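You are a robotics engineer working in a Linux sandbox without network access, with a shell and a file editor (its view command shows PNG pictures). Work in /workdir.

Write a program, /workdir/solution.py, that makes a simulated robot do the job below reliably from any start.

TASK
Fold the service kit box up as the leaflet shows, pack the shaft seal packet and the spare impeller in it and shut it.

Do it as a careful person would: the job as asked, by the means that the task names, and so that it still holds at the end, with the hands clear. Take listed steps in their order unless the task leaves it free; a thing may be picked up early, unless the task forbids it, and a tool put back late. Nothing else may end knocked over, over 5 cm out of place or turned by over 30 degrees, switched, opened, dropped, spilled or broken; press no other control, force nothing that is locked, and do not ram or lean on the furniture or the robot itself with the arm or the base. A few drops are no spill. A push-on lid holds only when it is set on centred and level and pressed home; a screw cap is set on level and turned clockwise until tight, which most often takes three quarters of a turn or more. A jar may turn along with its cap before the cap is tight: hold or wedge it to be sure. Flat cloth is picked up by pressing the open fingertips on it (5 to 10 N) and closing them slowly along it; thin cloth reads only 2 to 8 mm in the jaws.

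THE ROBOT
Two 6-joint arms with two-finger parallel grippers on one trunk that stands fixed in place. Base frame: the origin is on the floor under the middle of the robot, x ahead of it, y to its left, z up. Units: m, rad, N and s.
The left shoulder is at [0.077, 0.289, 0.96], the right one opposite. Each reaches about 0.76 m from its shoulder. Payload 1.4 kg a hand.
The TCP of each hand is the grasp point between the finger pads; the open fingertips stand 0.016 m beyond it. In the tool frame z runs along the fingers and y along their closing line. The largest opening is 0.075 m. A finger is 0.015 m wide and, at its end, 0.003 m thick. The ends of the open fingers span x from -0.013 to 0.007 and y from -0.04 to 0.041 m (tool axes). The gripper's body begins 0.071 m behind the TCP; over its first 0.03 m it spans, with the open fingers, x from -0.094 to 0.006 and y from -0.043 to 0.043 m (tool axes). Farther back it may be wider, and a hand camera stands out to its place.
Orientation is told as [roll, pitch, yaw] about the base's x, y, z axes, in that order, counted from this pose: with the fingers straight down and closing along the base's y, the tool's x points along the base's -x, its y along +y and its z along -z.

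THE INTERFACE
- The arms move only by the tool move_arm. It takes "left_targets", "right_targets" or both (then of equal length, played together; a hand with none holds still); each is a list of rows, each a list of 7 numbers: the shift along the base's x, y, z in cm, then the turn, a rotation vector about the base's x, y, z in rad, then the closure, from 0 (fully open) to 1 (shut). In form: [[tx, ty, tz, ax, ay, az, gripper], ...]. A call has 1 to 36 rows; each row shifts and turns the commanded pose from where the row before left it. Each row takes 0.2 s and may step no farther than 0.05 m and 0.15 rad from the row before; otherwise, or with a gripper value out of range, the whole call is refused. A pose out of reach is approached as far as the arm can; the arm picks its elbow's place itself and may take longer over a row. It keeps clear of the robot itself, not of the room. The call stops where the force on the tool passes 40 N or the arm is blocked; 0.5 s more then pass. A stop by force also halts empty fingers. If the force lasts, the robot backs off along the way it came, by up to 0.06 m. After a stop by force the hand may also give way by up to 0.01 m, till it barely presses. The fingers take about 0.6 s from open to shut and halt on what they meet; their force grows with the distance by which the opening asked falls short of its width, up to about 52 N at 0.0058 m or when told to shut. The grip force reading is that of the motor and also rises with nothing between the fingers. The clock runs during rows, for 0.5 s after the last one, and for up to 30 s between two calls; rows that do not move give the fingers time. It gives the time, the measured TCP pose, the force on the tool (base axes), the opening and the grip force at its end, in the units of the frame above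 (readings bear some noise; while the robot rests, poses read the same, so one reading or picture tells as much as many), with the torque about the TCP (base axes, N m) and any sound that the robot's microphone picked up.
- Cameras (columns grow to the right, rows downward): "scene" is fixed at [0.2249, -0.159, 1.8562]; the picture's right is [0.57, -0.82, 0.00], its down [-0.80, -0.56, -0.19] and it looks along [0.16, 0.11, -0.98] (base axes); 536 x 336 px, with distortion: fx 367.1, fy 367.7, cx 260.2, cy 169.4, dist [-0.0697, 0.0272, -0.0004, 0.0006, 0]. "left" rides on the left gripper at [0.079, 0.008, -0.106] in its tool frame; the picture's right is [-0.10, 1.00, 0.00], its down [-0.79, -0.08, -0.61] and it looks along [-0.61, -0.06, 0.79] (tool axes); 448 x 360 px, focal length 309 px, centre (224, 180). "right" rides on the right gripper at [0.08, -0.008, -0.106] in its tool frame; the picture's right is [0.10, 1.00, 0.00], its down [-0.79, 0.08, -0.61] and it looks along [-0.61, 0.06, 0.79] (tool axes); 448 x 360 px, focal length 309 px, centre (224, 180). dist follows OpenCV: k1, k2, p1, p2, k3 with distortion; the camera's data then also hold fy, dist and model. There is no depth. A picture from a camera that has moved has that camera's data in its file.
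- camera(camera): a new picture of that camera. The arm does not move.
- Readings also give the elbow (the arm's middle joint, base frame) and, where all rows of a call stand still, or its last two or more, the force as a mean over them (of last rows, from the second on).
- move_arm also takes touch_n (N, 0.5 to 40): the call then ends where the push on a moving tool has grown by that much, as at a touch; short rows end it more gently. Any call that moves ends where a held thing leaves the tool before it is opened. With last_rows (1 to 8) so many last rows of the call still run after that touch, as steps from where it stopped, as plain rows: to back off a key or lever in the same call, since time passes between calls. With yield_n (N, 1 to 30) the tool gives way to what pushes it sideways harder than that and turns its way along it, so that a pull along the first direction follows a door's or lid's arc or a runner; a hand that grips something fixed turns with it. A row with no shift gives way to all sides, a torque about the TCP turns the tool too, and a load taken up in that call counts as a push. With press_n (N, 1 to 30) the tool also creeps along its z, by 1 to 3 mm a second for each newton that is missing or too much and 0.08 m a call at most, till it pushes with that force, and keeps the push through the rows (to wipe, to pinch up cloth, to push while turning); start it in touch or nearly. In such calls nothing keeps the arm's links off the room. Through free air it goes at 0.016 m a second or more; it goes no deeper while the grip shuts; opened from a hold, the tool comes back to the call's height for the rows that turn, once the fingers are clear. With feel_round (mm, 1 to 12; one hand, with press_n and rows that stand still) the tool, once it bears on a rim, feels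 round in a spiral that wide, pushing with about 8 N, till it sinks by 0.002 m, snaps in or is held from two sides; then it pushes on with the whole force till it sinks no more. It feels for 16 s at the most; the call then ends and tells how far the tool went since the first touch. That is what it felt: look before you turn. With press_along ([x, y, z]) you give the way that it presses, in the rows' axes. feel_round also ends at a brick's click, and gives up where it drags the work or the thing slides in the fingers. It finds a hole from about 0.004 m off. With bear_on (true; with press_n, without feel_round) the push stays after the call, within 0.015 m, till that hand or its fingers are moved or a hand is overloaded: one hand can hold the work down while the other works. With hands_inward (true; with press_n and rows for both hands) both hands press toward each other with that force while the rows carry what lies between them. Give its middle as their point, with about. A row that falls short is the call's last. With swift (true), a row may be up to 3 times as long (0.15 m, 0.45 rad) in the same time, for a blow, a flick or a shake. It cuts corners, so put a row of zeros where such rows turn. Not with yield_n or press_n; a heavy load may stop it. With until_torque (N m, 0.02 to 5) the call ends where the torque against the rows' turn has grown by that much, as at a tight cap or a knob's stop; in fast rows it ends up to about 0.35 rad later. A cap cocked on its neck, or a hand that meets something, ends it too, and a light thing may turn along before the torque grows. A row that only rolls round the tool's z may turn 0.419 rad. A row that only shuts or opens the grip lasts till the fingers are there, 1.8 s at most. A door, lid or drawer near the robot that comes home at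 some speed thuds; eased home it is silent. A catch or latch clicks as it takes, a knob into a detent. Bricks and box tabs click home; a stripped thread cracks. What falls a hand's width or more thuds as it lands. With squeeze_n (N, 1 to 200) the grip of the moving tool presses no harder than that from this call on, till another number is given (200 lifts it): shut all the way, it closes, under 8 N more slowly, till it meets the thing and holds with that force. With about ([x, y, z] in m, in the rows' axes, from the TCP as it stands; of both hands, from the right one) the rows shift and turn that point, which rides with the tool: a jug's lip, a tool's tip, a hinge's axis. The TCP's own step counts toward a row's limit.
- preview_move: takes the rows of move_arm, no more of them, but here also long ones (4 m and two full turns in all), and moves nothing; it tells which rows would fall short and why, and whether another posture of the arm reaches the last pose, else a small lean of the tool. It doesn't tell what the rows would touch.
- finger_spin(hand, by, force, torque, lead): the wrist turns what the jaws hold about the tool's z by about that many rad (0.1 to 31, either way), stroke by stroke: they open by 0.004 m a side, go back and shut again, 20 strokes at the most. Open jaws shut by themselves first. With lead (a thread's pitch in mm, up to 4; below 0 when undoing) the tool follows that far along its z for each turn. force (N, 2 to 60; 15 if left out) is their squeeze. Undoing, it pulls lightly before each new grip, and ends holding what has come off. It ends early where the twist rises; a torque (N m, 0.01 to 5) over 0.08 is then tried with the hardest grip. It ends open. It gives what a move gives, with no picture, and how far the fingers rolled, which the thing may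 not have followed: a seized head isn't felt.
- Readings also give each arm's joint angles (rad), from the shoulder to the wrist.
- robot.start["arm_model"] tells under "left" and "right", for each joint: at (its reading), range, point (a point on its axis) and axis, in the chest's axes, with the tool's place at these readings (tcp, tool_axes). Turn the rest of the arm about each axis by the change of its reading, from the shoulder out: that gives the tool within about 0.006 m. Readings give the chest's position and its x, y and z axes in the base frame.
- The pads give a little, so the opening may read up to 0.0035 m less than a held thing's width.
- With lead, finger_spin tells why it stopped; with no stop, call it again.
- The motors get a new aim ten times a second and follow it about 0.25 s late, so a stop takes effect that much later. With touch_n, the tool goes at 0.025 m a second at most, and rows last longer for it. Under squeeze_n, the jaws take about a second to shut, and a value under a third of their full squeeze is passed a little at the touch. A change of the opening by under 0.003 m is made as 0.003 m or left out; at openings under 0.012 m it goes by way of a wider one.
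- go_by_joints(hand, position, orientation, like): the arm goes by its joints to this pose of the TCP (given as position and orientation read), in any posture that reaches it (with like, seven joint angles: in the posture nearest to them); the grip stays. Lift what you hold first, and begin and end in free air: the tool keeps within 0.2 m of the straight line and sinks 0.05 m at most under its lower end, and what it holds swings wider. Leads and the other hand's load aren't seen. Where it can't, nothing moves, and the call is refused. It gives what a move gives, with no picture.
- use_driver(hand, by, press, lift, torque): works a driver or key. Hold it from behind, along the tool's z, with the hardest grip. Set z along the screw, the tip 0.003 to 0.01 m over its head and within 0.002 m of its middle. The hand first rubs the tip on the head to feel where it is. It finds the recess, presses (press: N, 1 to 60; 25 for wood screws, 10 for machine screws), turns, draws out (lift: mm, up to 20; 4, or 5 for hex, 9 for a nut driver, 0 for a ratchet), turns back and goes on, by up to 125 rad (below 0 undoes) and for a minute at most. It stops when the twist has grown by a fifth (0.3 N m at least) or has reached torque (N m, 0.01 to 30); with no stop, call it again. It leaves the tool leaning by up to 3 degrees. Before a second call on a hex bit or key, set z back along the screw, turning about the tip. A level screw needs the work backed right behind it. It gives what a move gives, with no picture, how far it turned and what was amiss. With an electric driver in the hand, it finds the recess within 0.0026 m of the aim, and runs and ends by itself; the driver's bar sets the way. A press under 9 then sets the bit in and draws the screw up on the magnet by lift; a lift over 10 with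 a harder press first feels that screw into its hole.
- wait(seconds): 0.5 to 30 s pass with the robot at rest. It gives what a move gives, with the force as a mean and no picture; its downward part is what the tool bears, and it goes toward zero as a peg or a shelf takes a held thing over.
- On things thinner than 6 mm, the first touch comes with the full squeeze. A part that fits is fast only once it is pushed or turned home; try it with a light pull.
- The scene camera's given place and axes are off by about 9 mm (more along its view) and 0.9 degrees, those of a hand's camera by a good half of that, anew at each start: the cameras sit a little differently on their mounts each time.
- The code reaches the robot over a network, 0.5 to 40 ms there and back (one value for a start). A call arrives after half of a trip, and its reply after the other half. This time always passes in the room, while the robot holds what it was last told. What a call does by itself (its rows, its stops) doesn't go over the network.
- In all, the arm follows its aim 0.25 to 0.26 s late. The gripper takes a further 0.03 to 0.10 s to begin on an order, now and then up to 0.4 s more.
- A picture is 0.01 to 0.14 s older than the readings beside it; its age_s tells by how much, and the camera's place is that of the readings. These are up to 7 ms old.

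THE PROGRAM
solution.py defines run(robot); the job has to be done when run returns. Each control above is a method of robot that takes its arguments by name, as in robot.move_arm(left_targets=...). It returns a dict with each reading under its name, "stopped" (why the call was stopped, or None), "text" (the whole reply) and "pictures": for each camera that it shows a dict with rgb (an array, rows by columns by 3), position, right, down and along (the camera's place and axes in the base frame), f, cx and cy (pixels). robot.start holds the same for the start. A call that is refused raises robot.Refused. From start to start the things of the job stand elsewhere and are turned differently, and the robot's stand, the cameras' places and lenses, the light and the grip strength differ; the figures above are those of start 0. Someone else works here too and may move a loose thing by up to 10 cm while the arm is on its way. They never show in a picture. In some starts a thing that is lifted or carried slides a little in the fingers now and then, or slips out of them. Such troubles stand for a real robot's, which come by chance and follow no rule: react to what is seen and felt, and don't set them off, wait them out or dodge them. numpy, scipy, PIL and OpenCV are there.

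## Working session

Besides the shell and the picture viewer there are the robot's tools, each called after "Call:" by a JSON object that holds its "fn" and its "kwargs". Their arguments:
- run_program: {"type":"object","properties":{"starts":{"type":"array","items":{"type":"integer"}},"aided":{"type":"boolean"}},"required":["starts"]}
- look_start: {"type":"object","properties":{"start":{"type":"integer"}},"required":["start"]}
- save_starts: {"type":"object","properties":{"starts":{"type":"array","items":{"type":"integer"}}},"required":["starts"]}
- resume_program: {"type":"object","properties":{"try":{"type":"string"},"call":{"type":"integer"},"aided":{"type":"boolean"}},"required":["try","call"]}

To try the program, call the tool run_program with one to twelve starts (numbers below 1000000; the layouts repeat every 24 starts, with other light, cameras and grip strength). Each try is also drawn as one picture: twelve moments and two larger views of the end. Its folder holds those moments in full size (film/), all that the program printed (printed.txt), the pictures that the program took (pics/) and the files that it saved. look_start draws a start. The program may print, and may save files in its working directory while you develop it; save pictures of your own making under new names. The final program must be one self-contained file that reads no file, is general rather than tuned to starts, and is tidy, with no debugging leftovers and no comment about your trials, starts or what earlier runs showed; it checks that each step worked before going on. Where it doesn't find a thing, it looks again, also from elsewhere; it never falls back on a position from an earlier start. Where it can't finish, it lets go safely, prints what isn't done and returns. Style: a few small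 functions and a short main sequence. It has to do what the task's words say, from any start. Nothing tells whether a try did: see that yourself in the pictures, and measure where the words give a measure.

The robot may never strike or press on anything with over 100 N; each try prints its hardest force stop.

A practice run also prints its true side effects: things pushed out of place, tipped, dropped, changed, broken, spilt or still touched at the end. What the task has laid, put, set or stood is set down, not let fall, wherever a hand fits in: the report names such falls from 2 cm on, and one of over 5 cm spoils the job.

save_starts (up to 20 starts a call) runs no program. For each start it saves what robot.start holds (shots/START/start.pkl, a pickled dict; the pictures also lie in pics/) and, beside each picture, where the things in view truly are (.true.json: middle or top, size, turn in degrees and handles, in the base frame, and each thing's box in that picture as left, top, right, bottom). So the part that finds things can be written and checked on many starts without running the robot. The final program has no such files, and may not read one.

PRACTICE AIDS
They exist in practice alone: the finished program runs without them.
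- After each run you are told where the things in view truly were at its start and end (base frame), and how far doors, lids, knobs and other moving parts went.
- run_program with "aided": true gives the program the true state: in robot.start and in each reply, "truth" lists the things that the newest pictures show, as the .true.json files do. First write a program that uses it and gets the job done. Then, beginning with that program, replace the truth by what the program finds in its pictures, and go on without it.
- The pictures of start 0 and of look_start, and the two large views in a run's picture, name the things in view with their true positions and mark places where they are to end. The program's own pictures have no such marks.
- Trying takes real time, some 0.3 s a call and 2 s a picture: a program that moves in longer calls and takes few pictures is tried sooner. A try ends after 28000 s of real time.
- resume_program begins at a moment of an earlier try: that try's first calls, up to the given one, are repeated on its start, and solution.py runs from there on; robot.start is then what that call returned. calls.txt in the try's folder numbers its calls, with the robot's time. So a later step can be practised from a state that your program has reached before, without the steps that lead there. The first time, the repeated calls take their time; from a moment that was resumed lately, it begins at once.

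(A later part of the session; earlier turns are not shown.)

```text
truly, at the end (base frame, m): service kit box middle [0.411, -0.022, 0.741], turned 9.0 degrees; shaft seal packet middle [0.441, -0.024, 0.752], turned -176.0 degrees; service kit box inside top [0.411, -0.021, 0.743], turned 9.0 degrees; spare impeller middle [0.368, -0.031, 0.751], turned 5.0 degrees; service kit box lid flap middle [0.402, 0.038, 0.899], turned to 83.4 degrees (shut 90.0, open 0.0); service kit box wall top middle [0.423, -0.095, 0.795], turned to 86.2 degrees (shut 90.0, open 0.0); service kit box lid middle [0.396, 0.079, 0.835], turned to 79.3 degrees (shut 90.0, open 0.0); service kit box front wall middle [0.423, -0.098, 0.768], turned to 89.5 degrees (shut 90.0, open 0.0); service kit box left lid wing middle [0.318, 0.047, 0.832], turned to 92.0 degrees (shut 90.0, open 0.0); service kit box inner wall middle [0.422, -0.091, 0.769], turned to 93.0 degrees (shut 90.0, open 0.0); service kit box left front ear middle [0.366, -0.104, 0.768], turned to 89.6 degrees (shut 90.0, open 0.0); service kit box right lid wing middle [0.486, 0.074, 0.832], turned to 71.2 degrees (shut 90.0, open 0.0); service kit box left back ear middle [0.344, 0.035, 0.768], turned to 103.2 degrees (shut 90.0, open 0.0); service kit box right side middle [0.496, -0.009, 0.768], turned to 91.4 degrees (shut 90.0, open 0.0); service kit box back wall middle [0.396, 0.077, 0.754], turned to 27.5 degrees (shut 90.0, open 0.0); service kit box left side middle [0.326, -0.036, 0.768], turned to 89.8 degrees (shut 90.0, open 0.0)
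truly, parts that move: service kit box right side turns from 90 (shut) to 0 (open) degrees: -0 at the start, -0 to 154 on the way, 91.4 at the end; service kit box right back ear turns from 90 (shut) to 0 (open) degrees: 0 at the start, -55.3 to 172 on the way, 102.5 at the end; service kit box back wall turns from 90 (shut) to 0 (open) degrees: -0 at the start, -1.7 to 52 on the way, 27.5 at the end; service kit box right front ear turns from 90 (shut) to 0 (open) degrees: -0 at the start, -55.4 to 147.5 on the way, 89.6 at the end; service kit box front wall turns from 90 (shut) to 0 (open) degrees: -0 at the start, -0 to 90.5 on the way, 89.5 at the end; service kit box wall top turns from 90 (shut) to 0 (open) degrees: -0 at the start, -0.6 to 98.4 on the way, 86.2 at the end; service kit box left side turns from 90 (shut) to 0 (open) degrees: -0 at the start, -0 to 154.9 on the way, 89.8 at the end; service kit box inner wall turns from 90 (shut) to 0 (open) degrees: -0 at the start, -1.6 to 110.3 on the way, 93 at the end

start 1409: the program ran to its end; ended at 1575 s after 758 calls; force stops 0; side effects: none; picture: runs/135_start1409/film.png
truly, at the start (base frame, m): service kit box middle [0.378, 0.138, 0.741], turned 26.0 degrees; shaft seal packet middle [0.525, -0.039, 0.749], turned 15.0 degrees; service kit box inside top [0.377, 0.14, 0.743], turned 26.0 degrees; spare impeller middle [0.582, -0.121, 0.748], turned -133.0 degrees; service kit box left side middle [0.275, 0.089, 0.741], turned to -0.0 degrees (shut 90.0, open 0.0); service kit box left back ear middle [0.231, 0.182, 0.741], turned to 0.0 degrees (shut 90.0, open 0.0); service kit box back wall middle [0.333, 0.231, 0.741], turned to -0.0 degrees (shut 90.0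, open 0.0); service kit box left front ear middle [0.32, -0.003, 0.741], turned to -0.0 degrees (shut 90.0, open 0.0); service kit box front wall middle [0.422, 0.045, 0.741], turned to -0.0 degrees (shut 90.0, open 0.0); service kit box wall top middle [0.435, 0.018, 0.741], turned to -0.0 degrees (shut 90.0, open 0.0); service kit box right side middle [0.48, 0.187, 0.741], turned to -0.0 degrees (shut 90.0, open 0.0); service kit box left lid wing middle [0.197, 0.278, 0.741], turned to 0.0 degrees (shut 90.0, open 0.0); service kit box inner wall middle [0.448, -0.008, 0.741], turned to -0.0 degrees (shut 90.0, open 0.0); service kit box lid middle [0.291, 0.32, 0.741], turned to 0.0 degrees (shut 90.0, open 0.0); service kit box right back ear middle [0.435, 0.279, 0.741], turned to 0.0 degrees (shut 90.0, open 0.0); service kit box right front ear middle [0.524, 0.094, 0.741], turned to -0.0 degrees (shut 90.0, open 0.0)
truly, at the end (base frame, m): service kit box middle [0.438, -0.048, 0.741], turned 14.0 degrees; shaft seal packet middle [0.465, -0.037, 0.752], turned 19.0 degrees; service kit box inside top [0.438, -0.046, 0.743], turned 14.0 degrees; spare impeller middle [0.396, -0.049, 0.751], turned -142.0 degrees; service kit box left lid wing middle [0.314, 0.105, 0.806], turned to 90.1 degrees (shut 90.0, open 0.0); service kit box lid flap middle [0.381, 0.174, 0.843], turned to 103.9 degrees (shut 90.0, open 0.0); service kit box lid middle [0.391, 0.134, 0.787], turned to 31.3 degrees (shut 90.0, open 0.0); service kit box left back ear middle [0.362, 0.016, 0.768], turned to 74.5 degrees (shut 90.0, open 0.0); service kit box back wall middle [0.412, 0.052, 0.744], turned to 4.4 degrees (shut 90.0, open 0.0); service kit box left side middle [0.355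, -0.069, 0.768], turned to 91.0 degrees (shut 90.0, open 0.0); service kit box right lid wing middle [0.471, 0.145, 0.806], turned to 96.5 degrees (shut 90.0, open 0.0); service kit box right back ear middle [0.475, 0.039, 0.768], turned to 86.9 degrees (shut 90.0, open 0.0); service kit box wall top middle [0.457, -0.119, 0.795], turned to 82.7 degrees (shut 90.0, open 0.0); service kit box inner wall middle [0.456, -0.115, 0.769], turned to 96.5 degrees (shut 90.0, open 0.0); service kit box right side middle [0.522, -0.026, 0.768], turned to 89.2 degrees (shut 90.0, open 0.0); service kit box front wall middle [0.457, -0.122, 0.768], turned to 89.5 degrees (shut 90.0, open 0.0)
truly, parts that move: service kit box left side turns from 90 (shut) to 0 (open) degrees: -0 at the start, -0 to 150.3 on the way, 91 at the end; service kit box left back ear turns from 90 (shut) to 0 (open) degrees: 0 at the start, -42.2 to 148.6 on the way, 74.5 at the end; service kit box back wall turns from 90 (shut) to 0 (open) degrees: -0 at the start, -1.6 to 62.3 on the way, 4.4 at the end; service kit box left front ear turns from 90 (shut) to 0 (open) degrees: -0 at the start, -42.3 to 147.9 on the way, 89.6 at the end; service kit box front wall turns from 90 (shut) to 0 (open) degrees: -0 at the start, -0 to 90.5 on the way, 89.5 at the end; service kit box wall top turns from 90 (shut) to 0 (open) degrees: -0 at the start, -0.3 to 98.4 on the way, 82.7 at the end; service kit box right side turns from 90 (shut) to 0 (open) degrees: -0 at the start, -0 to 152.1 on the way, 89.2 at the end; service kit box left lid wing turns from 90 (shut) to 0 (open) degrees: 0 at the start, 0 to 156.4 on the way, 90.1 at the end

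start 1412: the program ran to its end; ended at 1667 s after 832 calls; force stops 0; side effects: none; picture: runs/135_start1412/film.png
truly, at the start (base frame, m): service kit box middle [0.52, 0.179, 0.741], turned 33.0 degrees; shaft seal packet middle [0.563, -0.173, 0.749], turned 131.0 degrees; service kit box inside top [0.519, 0.18, 0.743], turned 33.0 degrees; spare impeller middle [0.408, -0.087, 0.748], turned 178.0 degrees; service kit box left back ear middle [0.369, 0.202, 0.741], turned to 0.0 degrees (shut 90.0, open 0.0); service kit box left lid wing middle [0.322, 0.293, 0.741], turned to 0.0 degrees (shut 90.0, open 0.0); service kit box left side middle [0.426, 0.116, 0.741], turned to -0.0 degrees (shut 90.0, open 0.0); service kit box back wall middle [0.463, 0.265, 0.741], turned to -0.0 degrees (shut 90.0, open 0.0); service kit box lid middle [0.41, 0.347, 0.741], turned to -0.0 degrees (shut 90.0, open 0.0); service kit box left front ear middle [0.482, 0.031, 0.741], turned to -0.0 degrees (shut 90.0, open 0.0); service kit box lid flap middle [0.358, 0.425, 0.741], turned to 0.0 degrees (shut 90.0, open 0.0); service kit box front wall middle [0.577, 0.092, 0.741], turned to -0.0 degrees (shut 90.0, open 0.0); service kit box right lid wing middle [0.493, 0.406, 0.741], turned to 0.0 degrees (shut 90.0, open 0.0); service kit box right back ear middle [0.558, 0.326, 0.741], turned to 0.0 degrees (shut 90.0, open 0.0); service kit box wall top middle [0.593, 0.067, 0.741], turned to -0.0 degrees (shut 90.0, open 0.0); service kit box right side middle [0.615, 0.241, 0.741], turned to -0.0 degrees (shut 90.0, open 0.0)
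truly, at the end (base frame, m): service kit box middle [0.449, -0.12, 0.741], turned 8.0 degrees; shaft seal packet middle [0.474, -0.118, 0.752], turned -172.0 degrees; service kit box inside top [0.449, -0.118, 0.743], turned 8.0 degrees; spare impeller middle [0.409, -0.131, 0.751], turned 152.0 degrees; service kit box left lid wing middle [0.345, 0.039, 0.81], turned to 92.7 degrees (shut 90.0, open 0.0); service kit box left back ear middle [0.383, -0.054, 0.768], turned to 87.0 degrees (shut 90.0, open 0.0); service kit box lid flap middle [0.418, 0.103, 0.859], turned to 79.8 degrees (shut 90.0, open 0.0); service kit box lid middle [0.424, 0.061, 0.792], turned to 37.6 degrees (shut 90.0, open 0.0); service kit box left side middle [0.364, -0.132, 0.768], turned to 90.9 degrees (shut 90.0, open 0.0); service kit box back wall middle [0.435, -0.018, 0.743], turned to 3.9 degrees (shut 90.0, open 0.0); service kit box right back ear middle [0.496, -0.038, 0.768], turned to 86.5 degrees (shut 90.0, open 0.0); service kit box right lid wing middle [0.503, 0.062, 0.81], turned to 99.0 degrees (shut 90.0, open 0.0); service kit box wall top middle [0.459, -0.193, 0.795], turned to 87.5 degrees (shut 90.0, open 0.0); service kit box inner wall middle [0.459, -0.189, 0.769], turned to 91.7 degrees (shut 90.0, open 0.0); service kit box right side middle [0.535, -0.108, 0.768], turned to 89.1 degrees (shut 90.0, open 0.0)
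truly, parts that move: service kit box left back ear turns from 90 (shut) to 0 (open) degrees: 0 at the start, -55.9 to 147.5 on the way, 87 at the end; service kit box left lid wing turns from 90 (shut) to 0 (open) degrees: 0 at the start, 0 to 161.2 on the way, 92.7 at the end; service kit box left side turns from 90 (shut) to 0 (open) degrees: -0 at the start, -0.2 to 154.2 on the way, 90.9 at the end; service kit box back wall turns from 90 (shut) to 0 (open) degrees: -0 at the start, -1.6 to 46.7 on the way, 3.9 at the end; service kit box lid turns from 90 (shut) to 0 (open) degrees: -0 at the start, -0.7 to 95.5 on the way, 37.6 at the end; service kit box left front ear turns from 90 (shut) to 0 (open) degrees: -0 at the start, -55.9 to 147.6 on the way, 89.6 at the end; service kit box lid flap turns from 90 (shut) to 0 (open) degrees: 0 at the start, 0 to 136.9 on the way, 79.8 at the end; service kit box front wall turns from 90 (shut) to 0 (open) degrees: -0 at the start, -0 to 90.5 on the way, 89.5 at the end

start 1415: the program ran to its end; ended at 1459 s after 719 calls; force stops 1, the hardest at 40 N; side effects: kit box back is still touched; picture: runs/135_start1415/film.png
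truly, at the start (base frame, m): service kit box middle [0.429, 0.195, 0.741], turned -17.0 degrees; shaft seal packet middle [0.627, -0.139, 0.749], turned 103.0 degrees; service kit box inside top [0.43, 0.196, 0.743], turned -17.0 degrees; spare impeller middle [0.365, -0.23, 0.748], turned 148.0 degrees; service kit box left side middle [0.321, 0.227, 0.741], turned to -0.0 degrees (shut 90.0, open 0.0); service kit box left front ear middle [0.292, 0.129, 0.741], turned to -0.0 degrees (shut 90.0, open 0.0); service kit box front wall middle [0.4, 0.096, 0.741], turned to -0.0 degrees (shut 90.0, open 0.0); service kit box left back ear middle [0.351, 0.325, 0.741], turned to 0.0 degrees (shut 90.0, open 0.0); service kit box back wall middle [0.459, 0.293, 0.741], turned to -0.0 degrees (shut 90.0, open 0.0); service kit box wall top middle [0.391, 0.067, 0.741], turned to -0.0 degrees (shut 90.0, open 0.0); service kit box inner wall middle [0.382, 0.039, 0.741], turned to -0.0 degrees (shut 90.0, open 0.0); service kit box right side middle [0.538, 0.162, 0.741], turned to -0.0 degrees (shut 90.0, open 0.0); service kit box right front ear middle [0.508, 0.064, 0.741], turned to -0.0 degrees (shut 90.0, open 0.0); service kit box right back ear middle [0.567, 0.26, 0.741], turned to 0.0 degrees (shut 90.0, open 0.0); service kit box left lid wing middle [0.391, 0.42, 0.741], turned to 0.0 degrees (shut 90.0, open 0.0); service kit box lid middle [0.488, 0.387, 0.741], turned to 0.0 degrees (shut 90.0, open 0.0)
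truly, at the end (base frame, m): service kit box middle [0.422, 0.038, 0.766], turned 12.0 degrees; shaft seal packet middle [0.536, -0.238, 0.749], turned 15.0 degrees; service kit box inside top [0.421, 0.04, 0.767], turned 12.0 degrees; spare impeller middle [0.427, -0.255, 0.748], turned 148.0 degrees; service kit box back wall middle [0.401, 0.135, 0.741], turned to 18.6 degrees (shut 90.0, open 0.0); service kit box left back ear middle [0.35, 0.103, 0.766], turned to 86.9 degrees (shut 90.0, open 0.0); service kit box right back ear middle [0.461, 0.127, 0.768], turned to 87.4 degrees (shut 90.0, open 0.0); service kit box lid middle [0.38, 0.23, 0.742], turned to -0.0 degrees (shut 90.0, open 0.0); service kit box left side middle [0.336, 0.028, 0.791], turned to 91.4 degrees (shut 90.0, open 0.0); service kit box right side middle [0.505, 0.064, 0.791], turned to 89.2 degrees (shut 90.0, open 0.0); service kit box left lid wing middle [0.3, 0.217, 0.762], turned to 92.5 degrees (shut 90.0, open 0.0); service kit box right lid wing middle [0.457, 0.25, 0.761], turned to 99.0 degrees (shut 90.0, open 0.0); service kit box inner wall middle [0.434, -0.019, 0.813], turned to 90.1 degrees (shut 90.0, open 0.0); service kit box wall top middle [0.433, -0.014, 0.839], turned to 89.1 degrees (shut 90.0, open 0.0); service kit box front wall middle [0.435, -0.025, 0.815], turned to 89.5 degrees (shut 90.0, open 0.0); service kit box lid flap middle [0.364, 0.308, 0.762], turned to 70.0 degrees (shut 90.0, open 0.0)
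truly, parts that move: service kit box left side turns from 90 (shut) to 0 (open) degrees: -0 at the start, -0 to 154 on the way, 91.4 at the end; service kit box left front ear turns from 90 (shut) to 0 (open) degrees: -0 at the start, -55.5 to 148.5 on the way, 89.6 at the end; service kit box front wall turns from 90 (shut) to 0 (open) degrees: -0 at the start, -0.1 to 90.5 on the way, 89.5 at the end; service kit box left back ear turns from 90 (shut) to 0 (open) degrees: 0 at the start, -55.4 to 148.4 on the way, 86.9 at the end; service kit box back wall turns from 90 (shut) to 0 (open) degrees: -0 at the start, -3.3 to 48.8 on the way, 18.6 at the end; service kit box wall top turns from 90 (shut) to 0 (open) degrees: -0 at the start, -0.5 to 98.4 on the way, 89.1 at the end; service kit box inner wall turns from 90 (shut) to 0 (open) degrees: -0 at the start, -0.1 to 108.6 on the way, 90.1 at the end; service kit box right side turns from 90 (shut) to 0 (open) degrees: -0 at the start, -0 to 157.1 on the way, 89.2 at the end

start 1418: the program ran to its end; ended at 1837 s after 900 calls; force stops 0; side effects: none; picture: runs/135_start1418/film.png
truly, at the start (base frame, m): service kit box middle [0.512, 0.149, 0.741], turned 35.0 degrees; shaft seal packet middle [0.584, -0.113, 0.749], turned -133.0 degrees; service kit box inside top [0.511, 0.151, 0.743], turned 35.0 degrees; spare impeller middle [0.399, -0.137, 0.748], turned 58.0 degrees; service kit box left back ear middle [0.36, 0.17, 0.741], turned to 0.0 degrees (shut 90.0, open 0.0); service kit box left lid wing middle [0.311, 0.26, 0.741], turned to 0.0 degrees (shut 90.0, open 0.0); service kit box left side middle [0.418, 0.085, 0.741], turned to -0.0 degrees (shut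 90.0, open 0.0); service kit box back wall middle [0.453, 0.235, 0.741], turned to -0.0 degrees (shut 90.0, open 0.0); service kit box lid middle [0.398, 0.315, 0.741], turned to -0.0 degrees (shut 90.0, open 0.0); service kit box lid flap middle [0.345, 0.392, 0.741], turned to 0.0 degrees (shut 90.0, open 0.0); service kit box left front ear middle [0.477, 0.001, 0.741], turned to -0.0 degrees (shut 90.0, open 0.0); service kit box right lid wing middle [0.48, 0.376, 0.741], turned to 0.0 degrees (shut 90.0, open 0.0); service kit box right back ear middle [0.547, 0.298, 0.741], turned to 0.0 degrees (shut 90.0, open 0.0); service kit box front wall middle [0.57, 0.064, 0.741], turned to -0.0 degrees (shut 90.0, open 0.0); service kit box right side middle [0.605, 0.214, 0.741], turned to -0.0 degrees (shut 90.0, open 0.0); service kit box wall top middle [0.587, 0.04, 0.741], turned to -0.0 degrees (shut 90.0, open 0.0)
truly, at the end (base frame, m): service kit box middle [0.462, -0.148, 0.741], turned 12.0 degrees; shaft seal packet middle [0.493, -0.135, 0.752], turned -166.0 degrees; service kit box inside top [0.461, -0.146, 0.743], turned 12.0 degrees; spare impeller middle [0.429, -0.152, 0.751], turned 47.0 degrees; service kit box left lid wing middle [0.342, 0.028, 0.783], turned to 90.9 degrees (shut 90.0, open 0.0); service kit box lid flap middle [0.409, 0.107, 0.801], turned to 96.0 degrees (shut 90.0, open 0.0); service kit box lid middle [0.421, 0.047, 0.762], turned to 12.4 degrees (shut 90.0, open 0.0); service kit box right lid wing middle [0.5, 0.061, 0.782], turned to 95.7 degrees (shut 90.0, open 0.0); service kit box left back ear middle [0.391, -0.086, 0.767], turned to 86.9 degrees (shut 90.0, open 0.0); service kit box left side middle [0.377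, -0.165, 0.768], turned to 91.0 degrees (shut 90.0, open 0.0); service kit box back wall middle [0.441, -0.047, 0.743], turned to 2.5 degrees (shut 90.0, open 0.0); service kit box wall top middle [0.476, -0.22, 0.795], turned to 89.9 degrees (shut 90.0, open 0.0); service kit box front wall middle [0.477, -0.223, 0.768], turned to 89.5 degrees (shut 90.0, open 0.0); service kit box inner wall middle [0.476, -0.216, 0.768], turned to 89.4 degrees (shut 90.0, open 0.0); service kit box right back ear middle [0.503, -0.063, 0.768], turned to 86.6 degrees (shut 90.0, open 0.0); service kit box right side middle [0.547, -0.13, 0.768], turned to 89.2 degrees (shut 90.0, open 0.0)
truly, parts that move: service kit box left back ear turns from 90 (shut) to 0 (open) degrees: 0 at the start, -52.9 to 147.3 on the way, 86.9 at the end; service kit box left lid wing turns from 90 (shut) to 0 (open) degrees: 0 at the start, 0 to 172 on the way, 90.9 at the end; service kit box left side turns from 90 (shut) to 0 (open) degrees: -0 at the start, -0.1 to 153.2 on the way, 91 at the end; service kit box back wall turns from 90 (shut) to 0 (open) degrees: -0 at the start, -1.8 to 45 on the way, 2.5 at the end; service kit box lid turns from 90 (shut) to 0 (open) degrees: -0 at the start, -0.4 to 95 on the way, 12.4 at the end; service kit box lid flap turns from 90 (shut) to 0 (open) degrees: 0 at the start, 0 to 172 on the way, 96 at the end; service kit box left front ear turns from 90 (shut) to 0 (open) degrees: -0 at the start, -52.9 to 147.8 on the way, 89.6 at the end; service kit box right lid wing turns from 90 (shut) to 0 (open) degrees: 0 at the start, 0 to 166.9 on the way, 95.7 at the end

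start 1421: the program ran to its end; ended at 1257 s after 609 calls; force stops 0; side effects: kit box back is still touched; picture: runs/135_start1421/film.png
truly, at the start (base frame, m): service kit box middle [0.399, 0.084, 0.741], turned 22.0 degrees; shaft seal packet middle [0.713, 0.063, 0.749], turned -166.0 degrees; service kit box inside top [0.398, 0.086, 0.743], turned 22.0 degrees; spare impeller middle [0.543, -0.14, 0.748], turned 6.0 degrees; service kit box left back ear middle [0.256, 0.137, 0.741], turned to 0.0 degrees (shut 90.0, open 0.0); service kit box left side middle [0.294, 0.042, 0.741], turned to -0.0 degrees (shut 90.0, open 0.0); service kit box back wall middle [0.36, 0.18, 0.741], turned to -0.0 degrees (shut 90.0, open 0.0); service kit box left lid wing middle [0.227, 0.235, 0.741], turned to 0.0 degrees (shut 90.0, open 0.0); service kit box lid middle [0.323, 0.271, 0.741], turned to 0.0 degrees (shut 90.0, open 0.0); service kit box left front ear middle [0.333, -0.053, 0.741], turned to -0.0 degrees (shut 90.0, open 0.0); service kit box front wall middle [0.438, -0.011, 0.741], turned to -0.0 degrees (shut 90.0, open 0.0); service kit box right back ear middle [0.465, 0.222, 0.741], turned to 0.0 degrees (shut 90.0, open 0.0); service kit box right side middle [0.504, 0.127, 0.741], turned to -0.0 degrees (shut 90.0, open 0.0); service kit box wall top middle [0.449, -0.039, 0.741], turned to -0.0 degrees (shut 90.0, open 0.0); service kit box right lid wing middle [0.417, 0.312, 0.741], turned to 0.0 degrees (shut 90.0, open 0.0); service kit box inner wall middle [0.46, -0.066, 0.741], turned to -0.0 degrees (shut 90.0, open 0.0)
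truly, at the end (base frame, m): service kit box middle [0.414, 0.022, 0.765], turned 14.0 degrees; shaft seal packet middle [0.713, 0.063, 0.749], turned -166.0 degrees; service kit box inside top [0.413, 0.024, 0.766], turned 14.0 degrees; spare impeller middle [0.565, -0.215, 0.748], turned 22.0 degrees; service kit box back wall middle [0.39, 0.118, 0.741], turned to 18.1 degrees (shut 90.0, open 0.0); service kit box left back ear middle [0.34, 0.084, 0.767], turned to 87.5 degrees (shut 90.0, open 0.0); service kit box right back ear middle [0.45, 0.112, 0.768], turned to 87.3 degrees (shut 90.0, open 0.0); service kit box lid middle [0.366, 0.213, 0.742], turned to -0.0 degrees (shut 90.0, open 0.0); service kit box left side middle [0.329, 0.009, 0.79], turned to 91.4 degrees (shut 90.0, open 0.0); service kit box right side middle [0.496, 0.051, 0.79], turned to 89.1 degrees (shut 90.0, open 0.0); service kit box left lid wing middle [0.285, 0.196, 0.762], turned to 89.4 degrees (shut 90.0, open 0.0); service kit box right lid wing middle [0.442, 0.235, 0.761], turned to 99.0 degrees (shut 90.0, open 0.0); service kit box inner wall middle [0.428, -0.035, 0.812], turned to 91.0 degrees (shut 90.0, open 0.0); service kit box wall top middle [0.427, -0.03, 0.838], turned to 88.2 degrees (shut 90.0, open 0.0); service kit box front wall middle [0.429, -0.041, 0.814], turned to 89.5 degrees (shut 90.0, open 0.0); service kit box right front ear middle [0.485, -0.024, 0.813], turned to 89.6 degrees (shut 90.0, open 0.0)
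truly, parts that move: service kit box left back ear turns from 90 (shut) to 0 (open) degrees: 0 at the start, -53.6 to 147.8 on the way, 87.5 at the end; service kit box left side turns from 90 (shut) to 0 (open) degrees: -0 at the start, -0 to 153.5 on the way, 91.4 at the end; service kit box back wall turns from 90 (shut) to 0 (open) degrees: -0 at the start, -1.7 to 48.4 on the way, 18.1 at the end; service kit box left lid wing turns from 90 (shut) to 0 (open) degrees: 0 at the start, 0 to 154.9 on the way, 89.4 at the end; service kit box lid turns from 90 (shut) to 0 (open) degrees: 0 at the start, -0.5 to 11.5 on the way, -0 at the end; service kit box left front ear turns from 90 (shut) to 0 (open) degrees: -0 at the start, -53.7 to 147.5 on the way, 89.6 at the end; service kit box front wall turns from 90 (shut) to 0 (open) degrees: -0 at the start, -0.1 to 90.5 on the way, 89.5 at the end; service kit box right back ear turns from 90 (shut) to 0 (open) degrees: 0 at the start, -69.9 to 147.7 on the way, 87.3 at the end

start 1407: the program ran to its end; ended at 1862 s after 933 calls; force stops 0; side effects: none; picture: runs/135_start1407/film.png
truly, at the start (base frame, m): service kit box middle [0.514, 0.137, 0.741], turned 20.0 degrees; shaft seal packet middle [0.575, -0.131, 0.749], turned -72.0 degrees; service kit box inside top [0.514, 0.139, 0.743], turned 20.0 degrees; spare impeller middle [0.392, -0.103, 0.748], turned -92.0 degrees; service kit box left back ear middle [0.373, 0.195, 0.741], turned to 0.0 degrees (shut 90.0, open 0.0); service kit box left side middle [0.408, 0.099, 0.741], turned to -0.0 degrees (shut 90.0, open 0.0); service kit box left lid wing middle [0.348, 0.295, 0.741], turned to 0.0 degrees (shut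 90.0, open 0.0); service kit box back wall middle [0.479, 0.235, 0.741], turned to -0.0 degrees (shut 90.0, open 0.0); service kit box lid middle [0.445, 0.327, 0.741], turned to 0.0 degrees (shut 90.0, open 0.0); service kit box left front ear middle [0.443, 0.002, 0.741], turned to -0.0 degrees (shut 90.0, open 0.0); service kit box front wall middle [0.549, 0.04, 0.741], turned to -0.0 degrees (shut 90.0, open 0.0); service kit box lid flap middle [0.413, 0.414, 0.741], turned to 0.0 degrees (shut 90.0, open 0.0); service kit box right back ear middle [0.585, 0.272, 0.741], turned to 0.0 degrees (shut 90.0, open 0.0); service kit box inner wall middle [0.57, -0.015, 0.741], turned to -0.0 degrees (shut 90.0, open 0.0); service kit box wall top middle [0.56, 0.012, 0.741], turned to -0.0 degrees (shut 90.0, open 0.0); service kit box right lid wing middle [0.54, 0.365, 0.741], turned to 0.0 degrees (shut 90.0, open 0.0)
truly, at the end (base frame, m): service kit box middle [0.456, -0.085, 0.741], turned 10.0 degrees; shaft seal packet middle [0.484, -0.084, 0.752], turned -172.0 degrees; service kit box inside top [0.456, -0.083, 0.743], turned 10.0 degrees; spare impeller middle [0.42, -0.098, 0.751], turned -120.0 degrees; service kit box left lid wing middle [0.347, 0.066, 0.814], turned to 90.2 degrees (shut 90.0, open 0.0); service kit box lid flap middle [0.419, 0.133, 0.87], turned to 63.5 degrees (shut 90.0, open 0.0); service kit box lid middle [0.426, 0.091, 0.798], turned to 41.2 degrees (shut 90.0, open 0.0); service kit box left back ear middle [0.387, -0.021, 0.768], turned to 87.3 degrees (shut 90.0, open 0.0); service kit box right lid wing middle [0.506, 0.093, 0.814], turned to 97.8 degrees (shut 90.0, open 0.0); service kit box back wall middle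 [0.439, 0.017, 0.744], turned to 4.9 degrees (shut 90.0, open 0.0); service kit box left side middle [0.371, -0.1, 0.768], turned to 90.5 degrees (shut 90.0, open 0.0); service kit box right back ear middle [0.499, -0.002, 0.768], turned to 86.7 degrees (shut 90.0, open 0.0); service kit box wall top middle [0.468, -0.157, 0.795], turned to 86.4 degrees (shut 90.0, open 0.0); service kit box front wall middle [0.469, -0.161, 0.768], turned to 89.5 degrees (shut 90.0, open 0.0); service kit box inner wall middle [0.468, -0.154, 0.769], turned to 92.8 degrees (shut 90.0, open 0.0); service kit box right side middle [0.541, -0.07, 0.768], turned to 90.7 degrees (shut 90.0, open 0.0)
truly, parts that move: service kit box left back ear turns from 90 (shut) to 0 (open) degrees: 0 at the start, -43.5 to 148.1 on the way, 87.3 at the end; service kit box left side turns from 90 (shut) to 0 (open) degrees: -0 at the start, -0.1 to 150.7 on the way, 90.5 at the end; service kit box left lid wing turns from 90 (shut) to 0 (open) degrees: 0 at the start, 0 to 159 on the way, 90.2 at the end; service kit box back wall turns from 90 (shut) to 0 (open) degrees: -0 at the start, -1.2 to 47.3 on the way, 4.9 at the end; service kit box lid turns from 90 (shut) to 0 (open) degrees: 0 at the start, -1.7 to 94.6 on the way, 41.2 at the end; service kit box left front ear turns from 90 (shut) to 0 (open) degrees: -0 at the start, -43.5 to 148.2 on the way, 89.6 at the end; service kit box front wall turns from 90 (shut) to 0 (open) degrees: -0 at the start, -0.1 to 90.5 on the way, 89.5 at the end; service kit box lid flap turns from 90 (shut) to 0 (open) degrees: 0 at the start, 0 to 128.8 on the way, 63.5 at the end
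```

```bash
cd /workdir; for s in 1400 1403 1406 1409 1412 1418 1407; do echo "--- $s"; sed -n '/^provoked/,/== back/p' runs/135_start$s/log.txt | grep -E "coarse|measure|SETB|==|held" | sed 's/ | est.*in=/ | /; s/ P-\?[0-9].*g[0-9]*//' | cut -c1-210 | head -12; done
```

```text
--- 1400
coarse 0.0 50.0 look left 0.97 [0.5 0.8 0.1]
measure back lid -1 50
506 == provoke_ box[423  50 742] 9 t0 be-=88 s-=91 w-=98 ld=49 fe-=90 be+=87 fr=90 s+=89 tp=83 w+=98 fl=72 fe+=90 in=96 | 90 bk=-1 ld=50 fl=79 w-=98 w+=100
529 held l:-5,105,54 ld=93 be+=104
coarse 0.0 55.0 look left 0.97 [ 0.8 -4.6  0.1]
measure back lid -2 51
536 SETBACK the back wall does not stay up l:-114,401,193 box[423  46 741] 10 t0 be-=88 bk=-0 ld=50 be+=88
coarse 0.0 50.0 look left 0.97 [0.1 0.2 0.2]
measure back lid -1 50
563 held l:-4,104,54 bk=14
coarse 0.0 50.0 look left 0.98 [-0.8 -4.3 -0.2]
measure back lid -1 50
--- 1403
coarse 10.0 30.0 look left 0.93 [ 2.5 -1.5  2. ]
measure back lid 8 35
622 == provoke_ box[377 -48 741] 5 t0 bk=10 s+=90 be+=87 s-=89 fr=90 be-=87 ld=34 tp=80 fe+=90 fe-=90 w+=99 in=99 fl=81 w-=94 | 90 bk=8 ld=35 fl=81 w-=102 w+=100
645 held l:3,85,67
coarse 35.0 30.0 look right 0.9 [ 2.8  0.9 -0.2]
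measure back lid 37 31
653 == back box[377 -52 741] 6 t0 bk=34 s+=90 be+=88 s-=89 fr=90 be-=88 ld=38 tp=80 fe+=90 fe-=90 w+=99 in=99 fl=82 w-=94 | 90 bk=37 ld=31 fl=81 w-=101 w+=100
--- 1406
coarse 0.0 45.0 look left 0.98 [ 0.9 -1.3  0.2]
measure back lid -1 42
485 == provoke_ box[416  53 742] 9 t0 s+=90 be+=87 fe+=90 fr=90 tp=88 s-=89 in=92 w+=90 be-=87 ld=41 fe-=90 fl=76 w-=92 | 90 bk=-1 ld=42 fl=81 w-=92 w+=93
508 held l:5,100,62 bk=29
coarse 25.0 35.0 look left 0.93 [ 3.2 -3.8 -1.2]
measure back lid 14 43
515 SETBACK the back wall does not stay up l:-124,398,192 be+=88 bk=11 s-=91 be-=88 ld=46
coarse 15.0 45.0 look left 0.96 [ 0.7 -0.5 -0.4]
measure back lid 12 45
542 held l:-1,99,60 bk=36 ld=77
coarse 20.0 45.0 look left 0.94 [ 1.1 -3.1 -0.1]
measure back lid 17 45
--- 1409
coarse 5.0 40.0 look left 0.98 [-6.8  0.4  0.6]
measure back lid 11 42
568 == provoke_ box[414  45 741] 10 t0 s-=92 be-=89 bk=14 fe-=90 fr=90 tp=83 s+=89 w-=90 in=96 ld=40 be+=86 fe+=90 fl=69 w+=99 | 90 bk=11 ld=42 fl=80 w-=93 w+=101
591 held l:1,92,63
coarse 35.0 40.0 look left 0.91 [ 0.7 -2.3  0.7]
measure back lid 30 44
598 == back box[412  44 741] 10 t0 s-=91 be-=88 bk=31 fe-=90 fr=90 tp=83 s+=89 w-=90 in=96 ld=43 be+=88 fe+=90 fl=69 w+=99 | 90 bk=30 ld=44 fl=78 w-=91 w+=102
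--- 1412
coarse 0.0 35.0 look left 0.86 [ 4.4 -0.2  0.8]
measure back lid -2 38
572 == provoke_ box[437  48 742] 7 t0 be-=88 w-=93 s-=90 ld=35 fe-=90 fl=79 fr=90 w+=99 be+=87 tp=88 s+=89 fe+=90 in=92 | 90 bk=-2 ld=38 fl=79 w-=96 w+=88
598 held l:5,97,62 w-=97 bk=22 ld=89 be+=114
coarse 10.0 50.0 look left 0.88 [ 2.7 -6.7 -0.7]
measure back lid 8 47
604 SETBACK the back wall does not stay up l:-148,397,187 be-=88 w-=93 s-=91 bk=8 ld=48 be+=87
coarse 5.0 50.0 look left 0.9 [ 0.1  0.3 -0.2]
measure back lid 8 48
634 held l:3,102,59
coarse 15.0 50.0 look left 0.87 [-1.  -4.  -0.9]
measure back lid 15 48
--- 1418
coarse 0.0 45.0 look left 0.92 [-2.  -1.4  1. ]
measure back lid -1 49
575 == provoke_ box[420  38 742] 7 t0 be-=87 w-=99 s-=91 ld=48 fl=72 fe-=90 w+=96 be+=87 fr=90 s+=89 tp=90 fe+=90 in=89 | 90 ld=49 fl=80 w-=97 w+=86
601 held l:4,108,55
coarse 0.0 55.0 look left 0.92 [ 0.8 -3.8 -1.2]
measure back lid 1 49
608 SETBACK the back wall does not stay up l:-120,399,188 be-=88 bk=0 ld=50 be+=88
coarse 0.0 50.0 look left 0.97 [-0.5 -0.2 -0.3]
measure back lid 0 49
635 held l:-4,106,55 box[415  26 742] 9 t0
coarse 0.0 50.0 look left 0.94 [-1.9 -3.7  0.1]
measure back lid -1 50
--- 1407
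coarse 15.0 35.0 look left 0.98 [-1.  -1.7  0.1]
measure back lid 5 47
643 == provoke_ box[434  47 741] 8 t0 be-=88 s-=91 w-=91 bk=4 ld=49 fe-=90 fr=90 fl=72 be+=86 in=93 tp=86 w+=98 s+=91 fe+=90 | 90 bk=5 ld=47 fl=76 w-=94 w+=101
669 held l:0,101,59
coarse 25.0 40.0 look left 0.93 [ 0.6 -3.4 -0.7]
measure back lid 16 49
675 SETBACK the back wall does not stay up l:-130,399,190 bk=14 ld=52
coarse 15.0 50.0 look left 0.98 [ 0.6 -1.1 -0.1]
measure back lid 14 51
705 held l:-1,103,57 ld=76
coarse 25.0 40.0 look left 0.92 [ 0.4 -3.6 -1. ]
measure back lid 16 49
```

```bash
cd /workdir; sed -n '/== wp/,/== back/p' runs/135_start2019/log.txt | cut -c1-150 | tail -28;  sed -n '/== ep/,/== roll/p' runs/135_start2023/log.txt | grep -E "lifted|SETB" | cut -c1-150
```

```text
look right 0.96 [-0.7 -0.4 -0.1]
471 nipped r:-88,-28,23 P-0,-1,1 w2.5 g27 box[427  51 742] 9 t0
472 hold r:-89,-29,21 P-0,-1,-6 w2.5 g28
look left 0.95 [-0.5 -1.7 -0.1]
476 nipped l:-2,278,19 P-0,-0,-1 w2.5 g23 s-=90 fl=72
478 held l:0,175,182 P0,-1,1 w2.5 g23 bk=48 ld=11 fl=54
479 lifted l:-0,259,177 P0,0,0 w50.2 g0 bk=18 ld=-0 fl=62
left 0.96 (0, 180, 0, -27)
480 swept [  0.  262.9  43.2] [0. 0. 0.] l:0,265,42 P-0,-2,-2 w0.0 g7
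481 swept [  0.  254.3  65.4] [ 0.1 -0.  -0.3] l:-1,255,68 P-0,-1,-1 w0.0 g7 bk=21
482 swept [  0.  243.1  86.5] [ 0.  -0.2 -0.5] l:0,245,89 P-0,-2,-2 w0.0 g7 bk=27 ld=1
483 swept [  0.  229.4 106. ] [ 0.  -0.4 -0.9] l:0,232,109 P-0,-3,-3 w0.0 g7 bk=32 ld=4
484 swept [  0.  213.4 123.7] [-0.1 -0.5 -1.2] l:1,215,126 P-0,-2,-2 w0.0 g8 bk=38 ld=6
485 swept [  0.  195.4 139.4] [-0.2 -0.6 -1.2] l:1,196,140 P-0,-2,-2 w0.0 g8 bk=44 ld=8
486 swept [  0.  175.6 152.7] [-0.2 -0.5 -1.5] l:0,174,155 P-0,-1,-1 w0.0 g7 bk=51 ld=9
487 swept [  0.  154.3 163.5] [-0.1 -0.5 -1.5] l:-1,155,164 P-0,-2,-2 w0.0 g7 bk=57
488 swept [  0.  131.9 171.6] [ 0.  -0.4 -1.5] l:-1,131,171 P-0,-1,-1 w0.0 g7 bk=64
489 swept [  0.  108.6 177. ] [ 0.1 -0.3 -1.4] l:-1,108,176 P-0,-1,-1 w0.0 g8 bk=72
490 swept [  0.   84.9 179.4] [ 0.2 -0.2 -1.1] l:-0,83,177 P0,-1,-1 w0.0 g8 bk=81 be+=89 be-=89
491 swept [  0.   78.1 179.6] [ 0.2 -0.1 -0.9] l:-0,77,178 P0,-1,-1 w0.0 g7 bk=83
492 swept [  0.   66.1 179.6] [ 0.1 -0.1 -0.6] l:1,66,177 P-0,-2,-2 w0.0 g8 bk=86
493 swept [  0.   66.1 179.6] [ 0.   0.1 -0.5] l:1,64,179 P0,-1,-1 w0.0 g8
494 swept [  0.   66.1 179.6] [-0.1  0.3 -0.4] l:1,64,179 P-0,-1,-1 w0.0 g8
495 held l:1,64,179 P-0,-1,-1 w0.0 g8
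peer left 0.96 [165.   0.]
coarse 35.0 10.0 look left 0.93 [ 1.8 -0.8  0.2]
measure back lid 39 2
502 == back box[427  51 741] 9 t0 bk=41 s+=89 be+=88 s-=90 fr=90 be-=88 ld=0 fe+=90 tp=86 w+=95 fe-=90 in=93 fl=62 w-=91 | est[422.5  43.8 741.9   8.5
248 lifted 106 -1 r:1,-155,68 P0,5,-1 w75.2 g0 fr=26 tp=15 in=14
```

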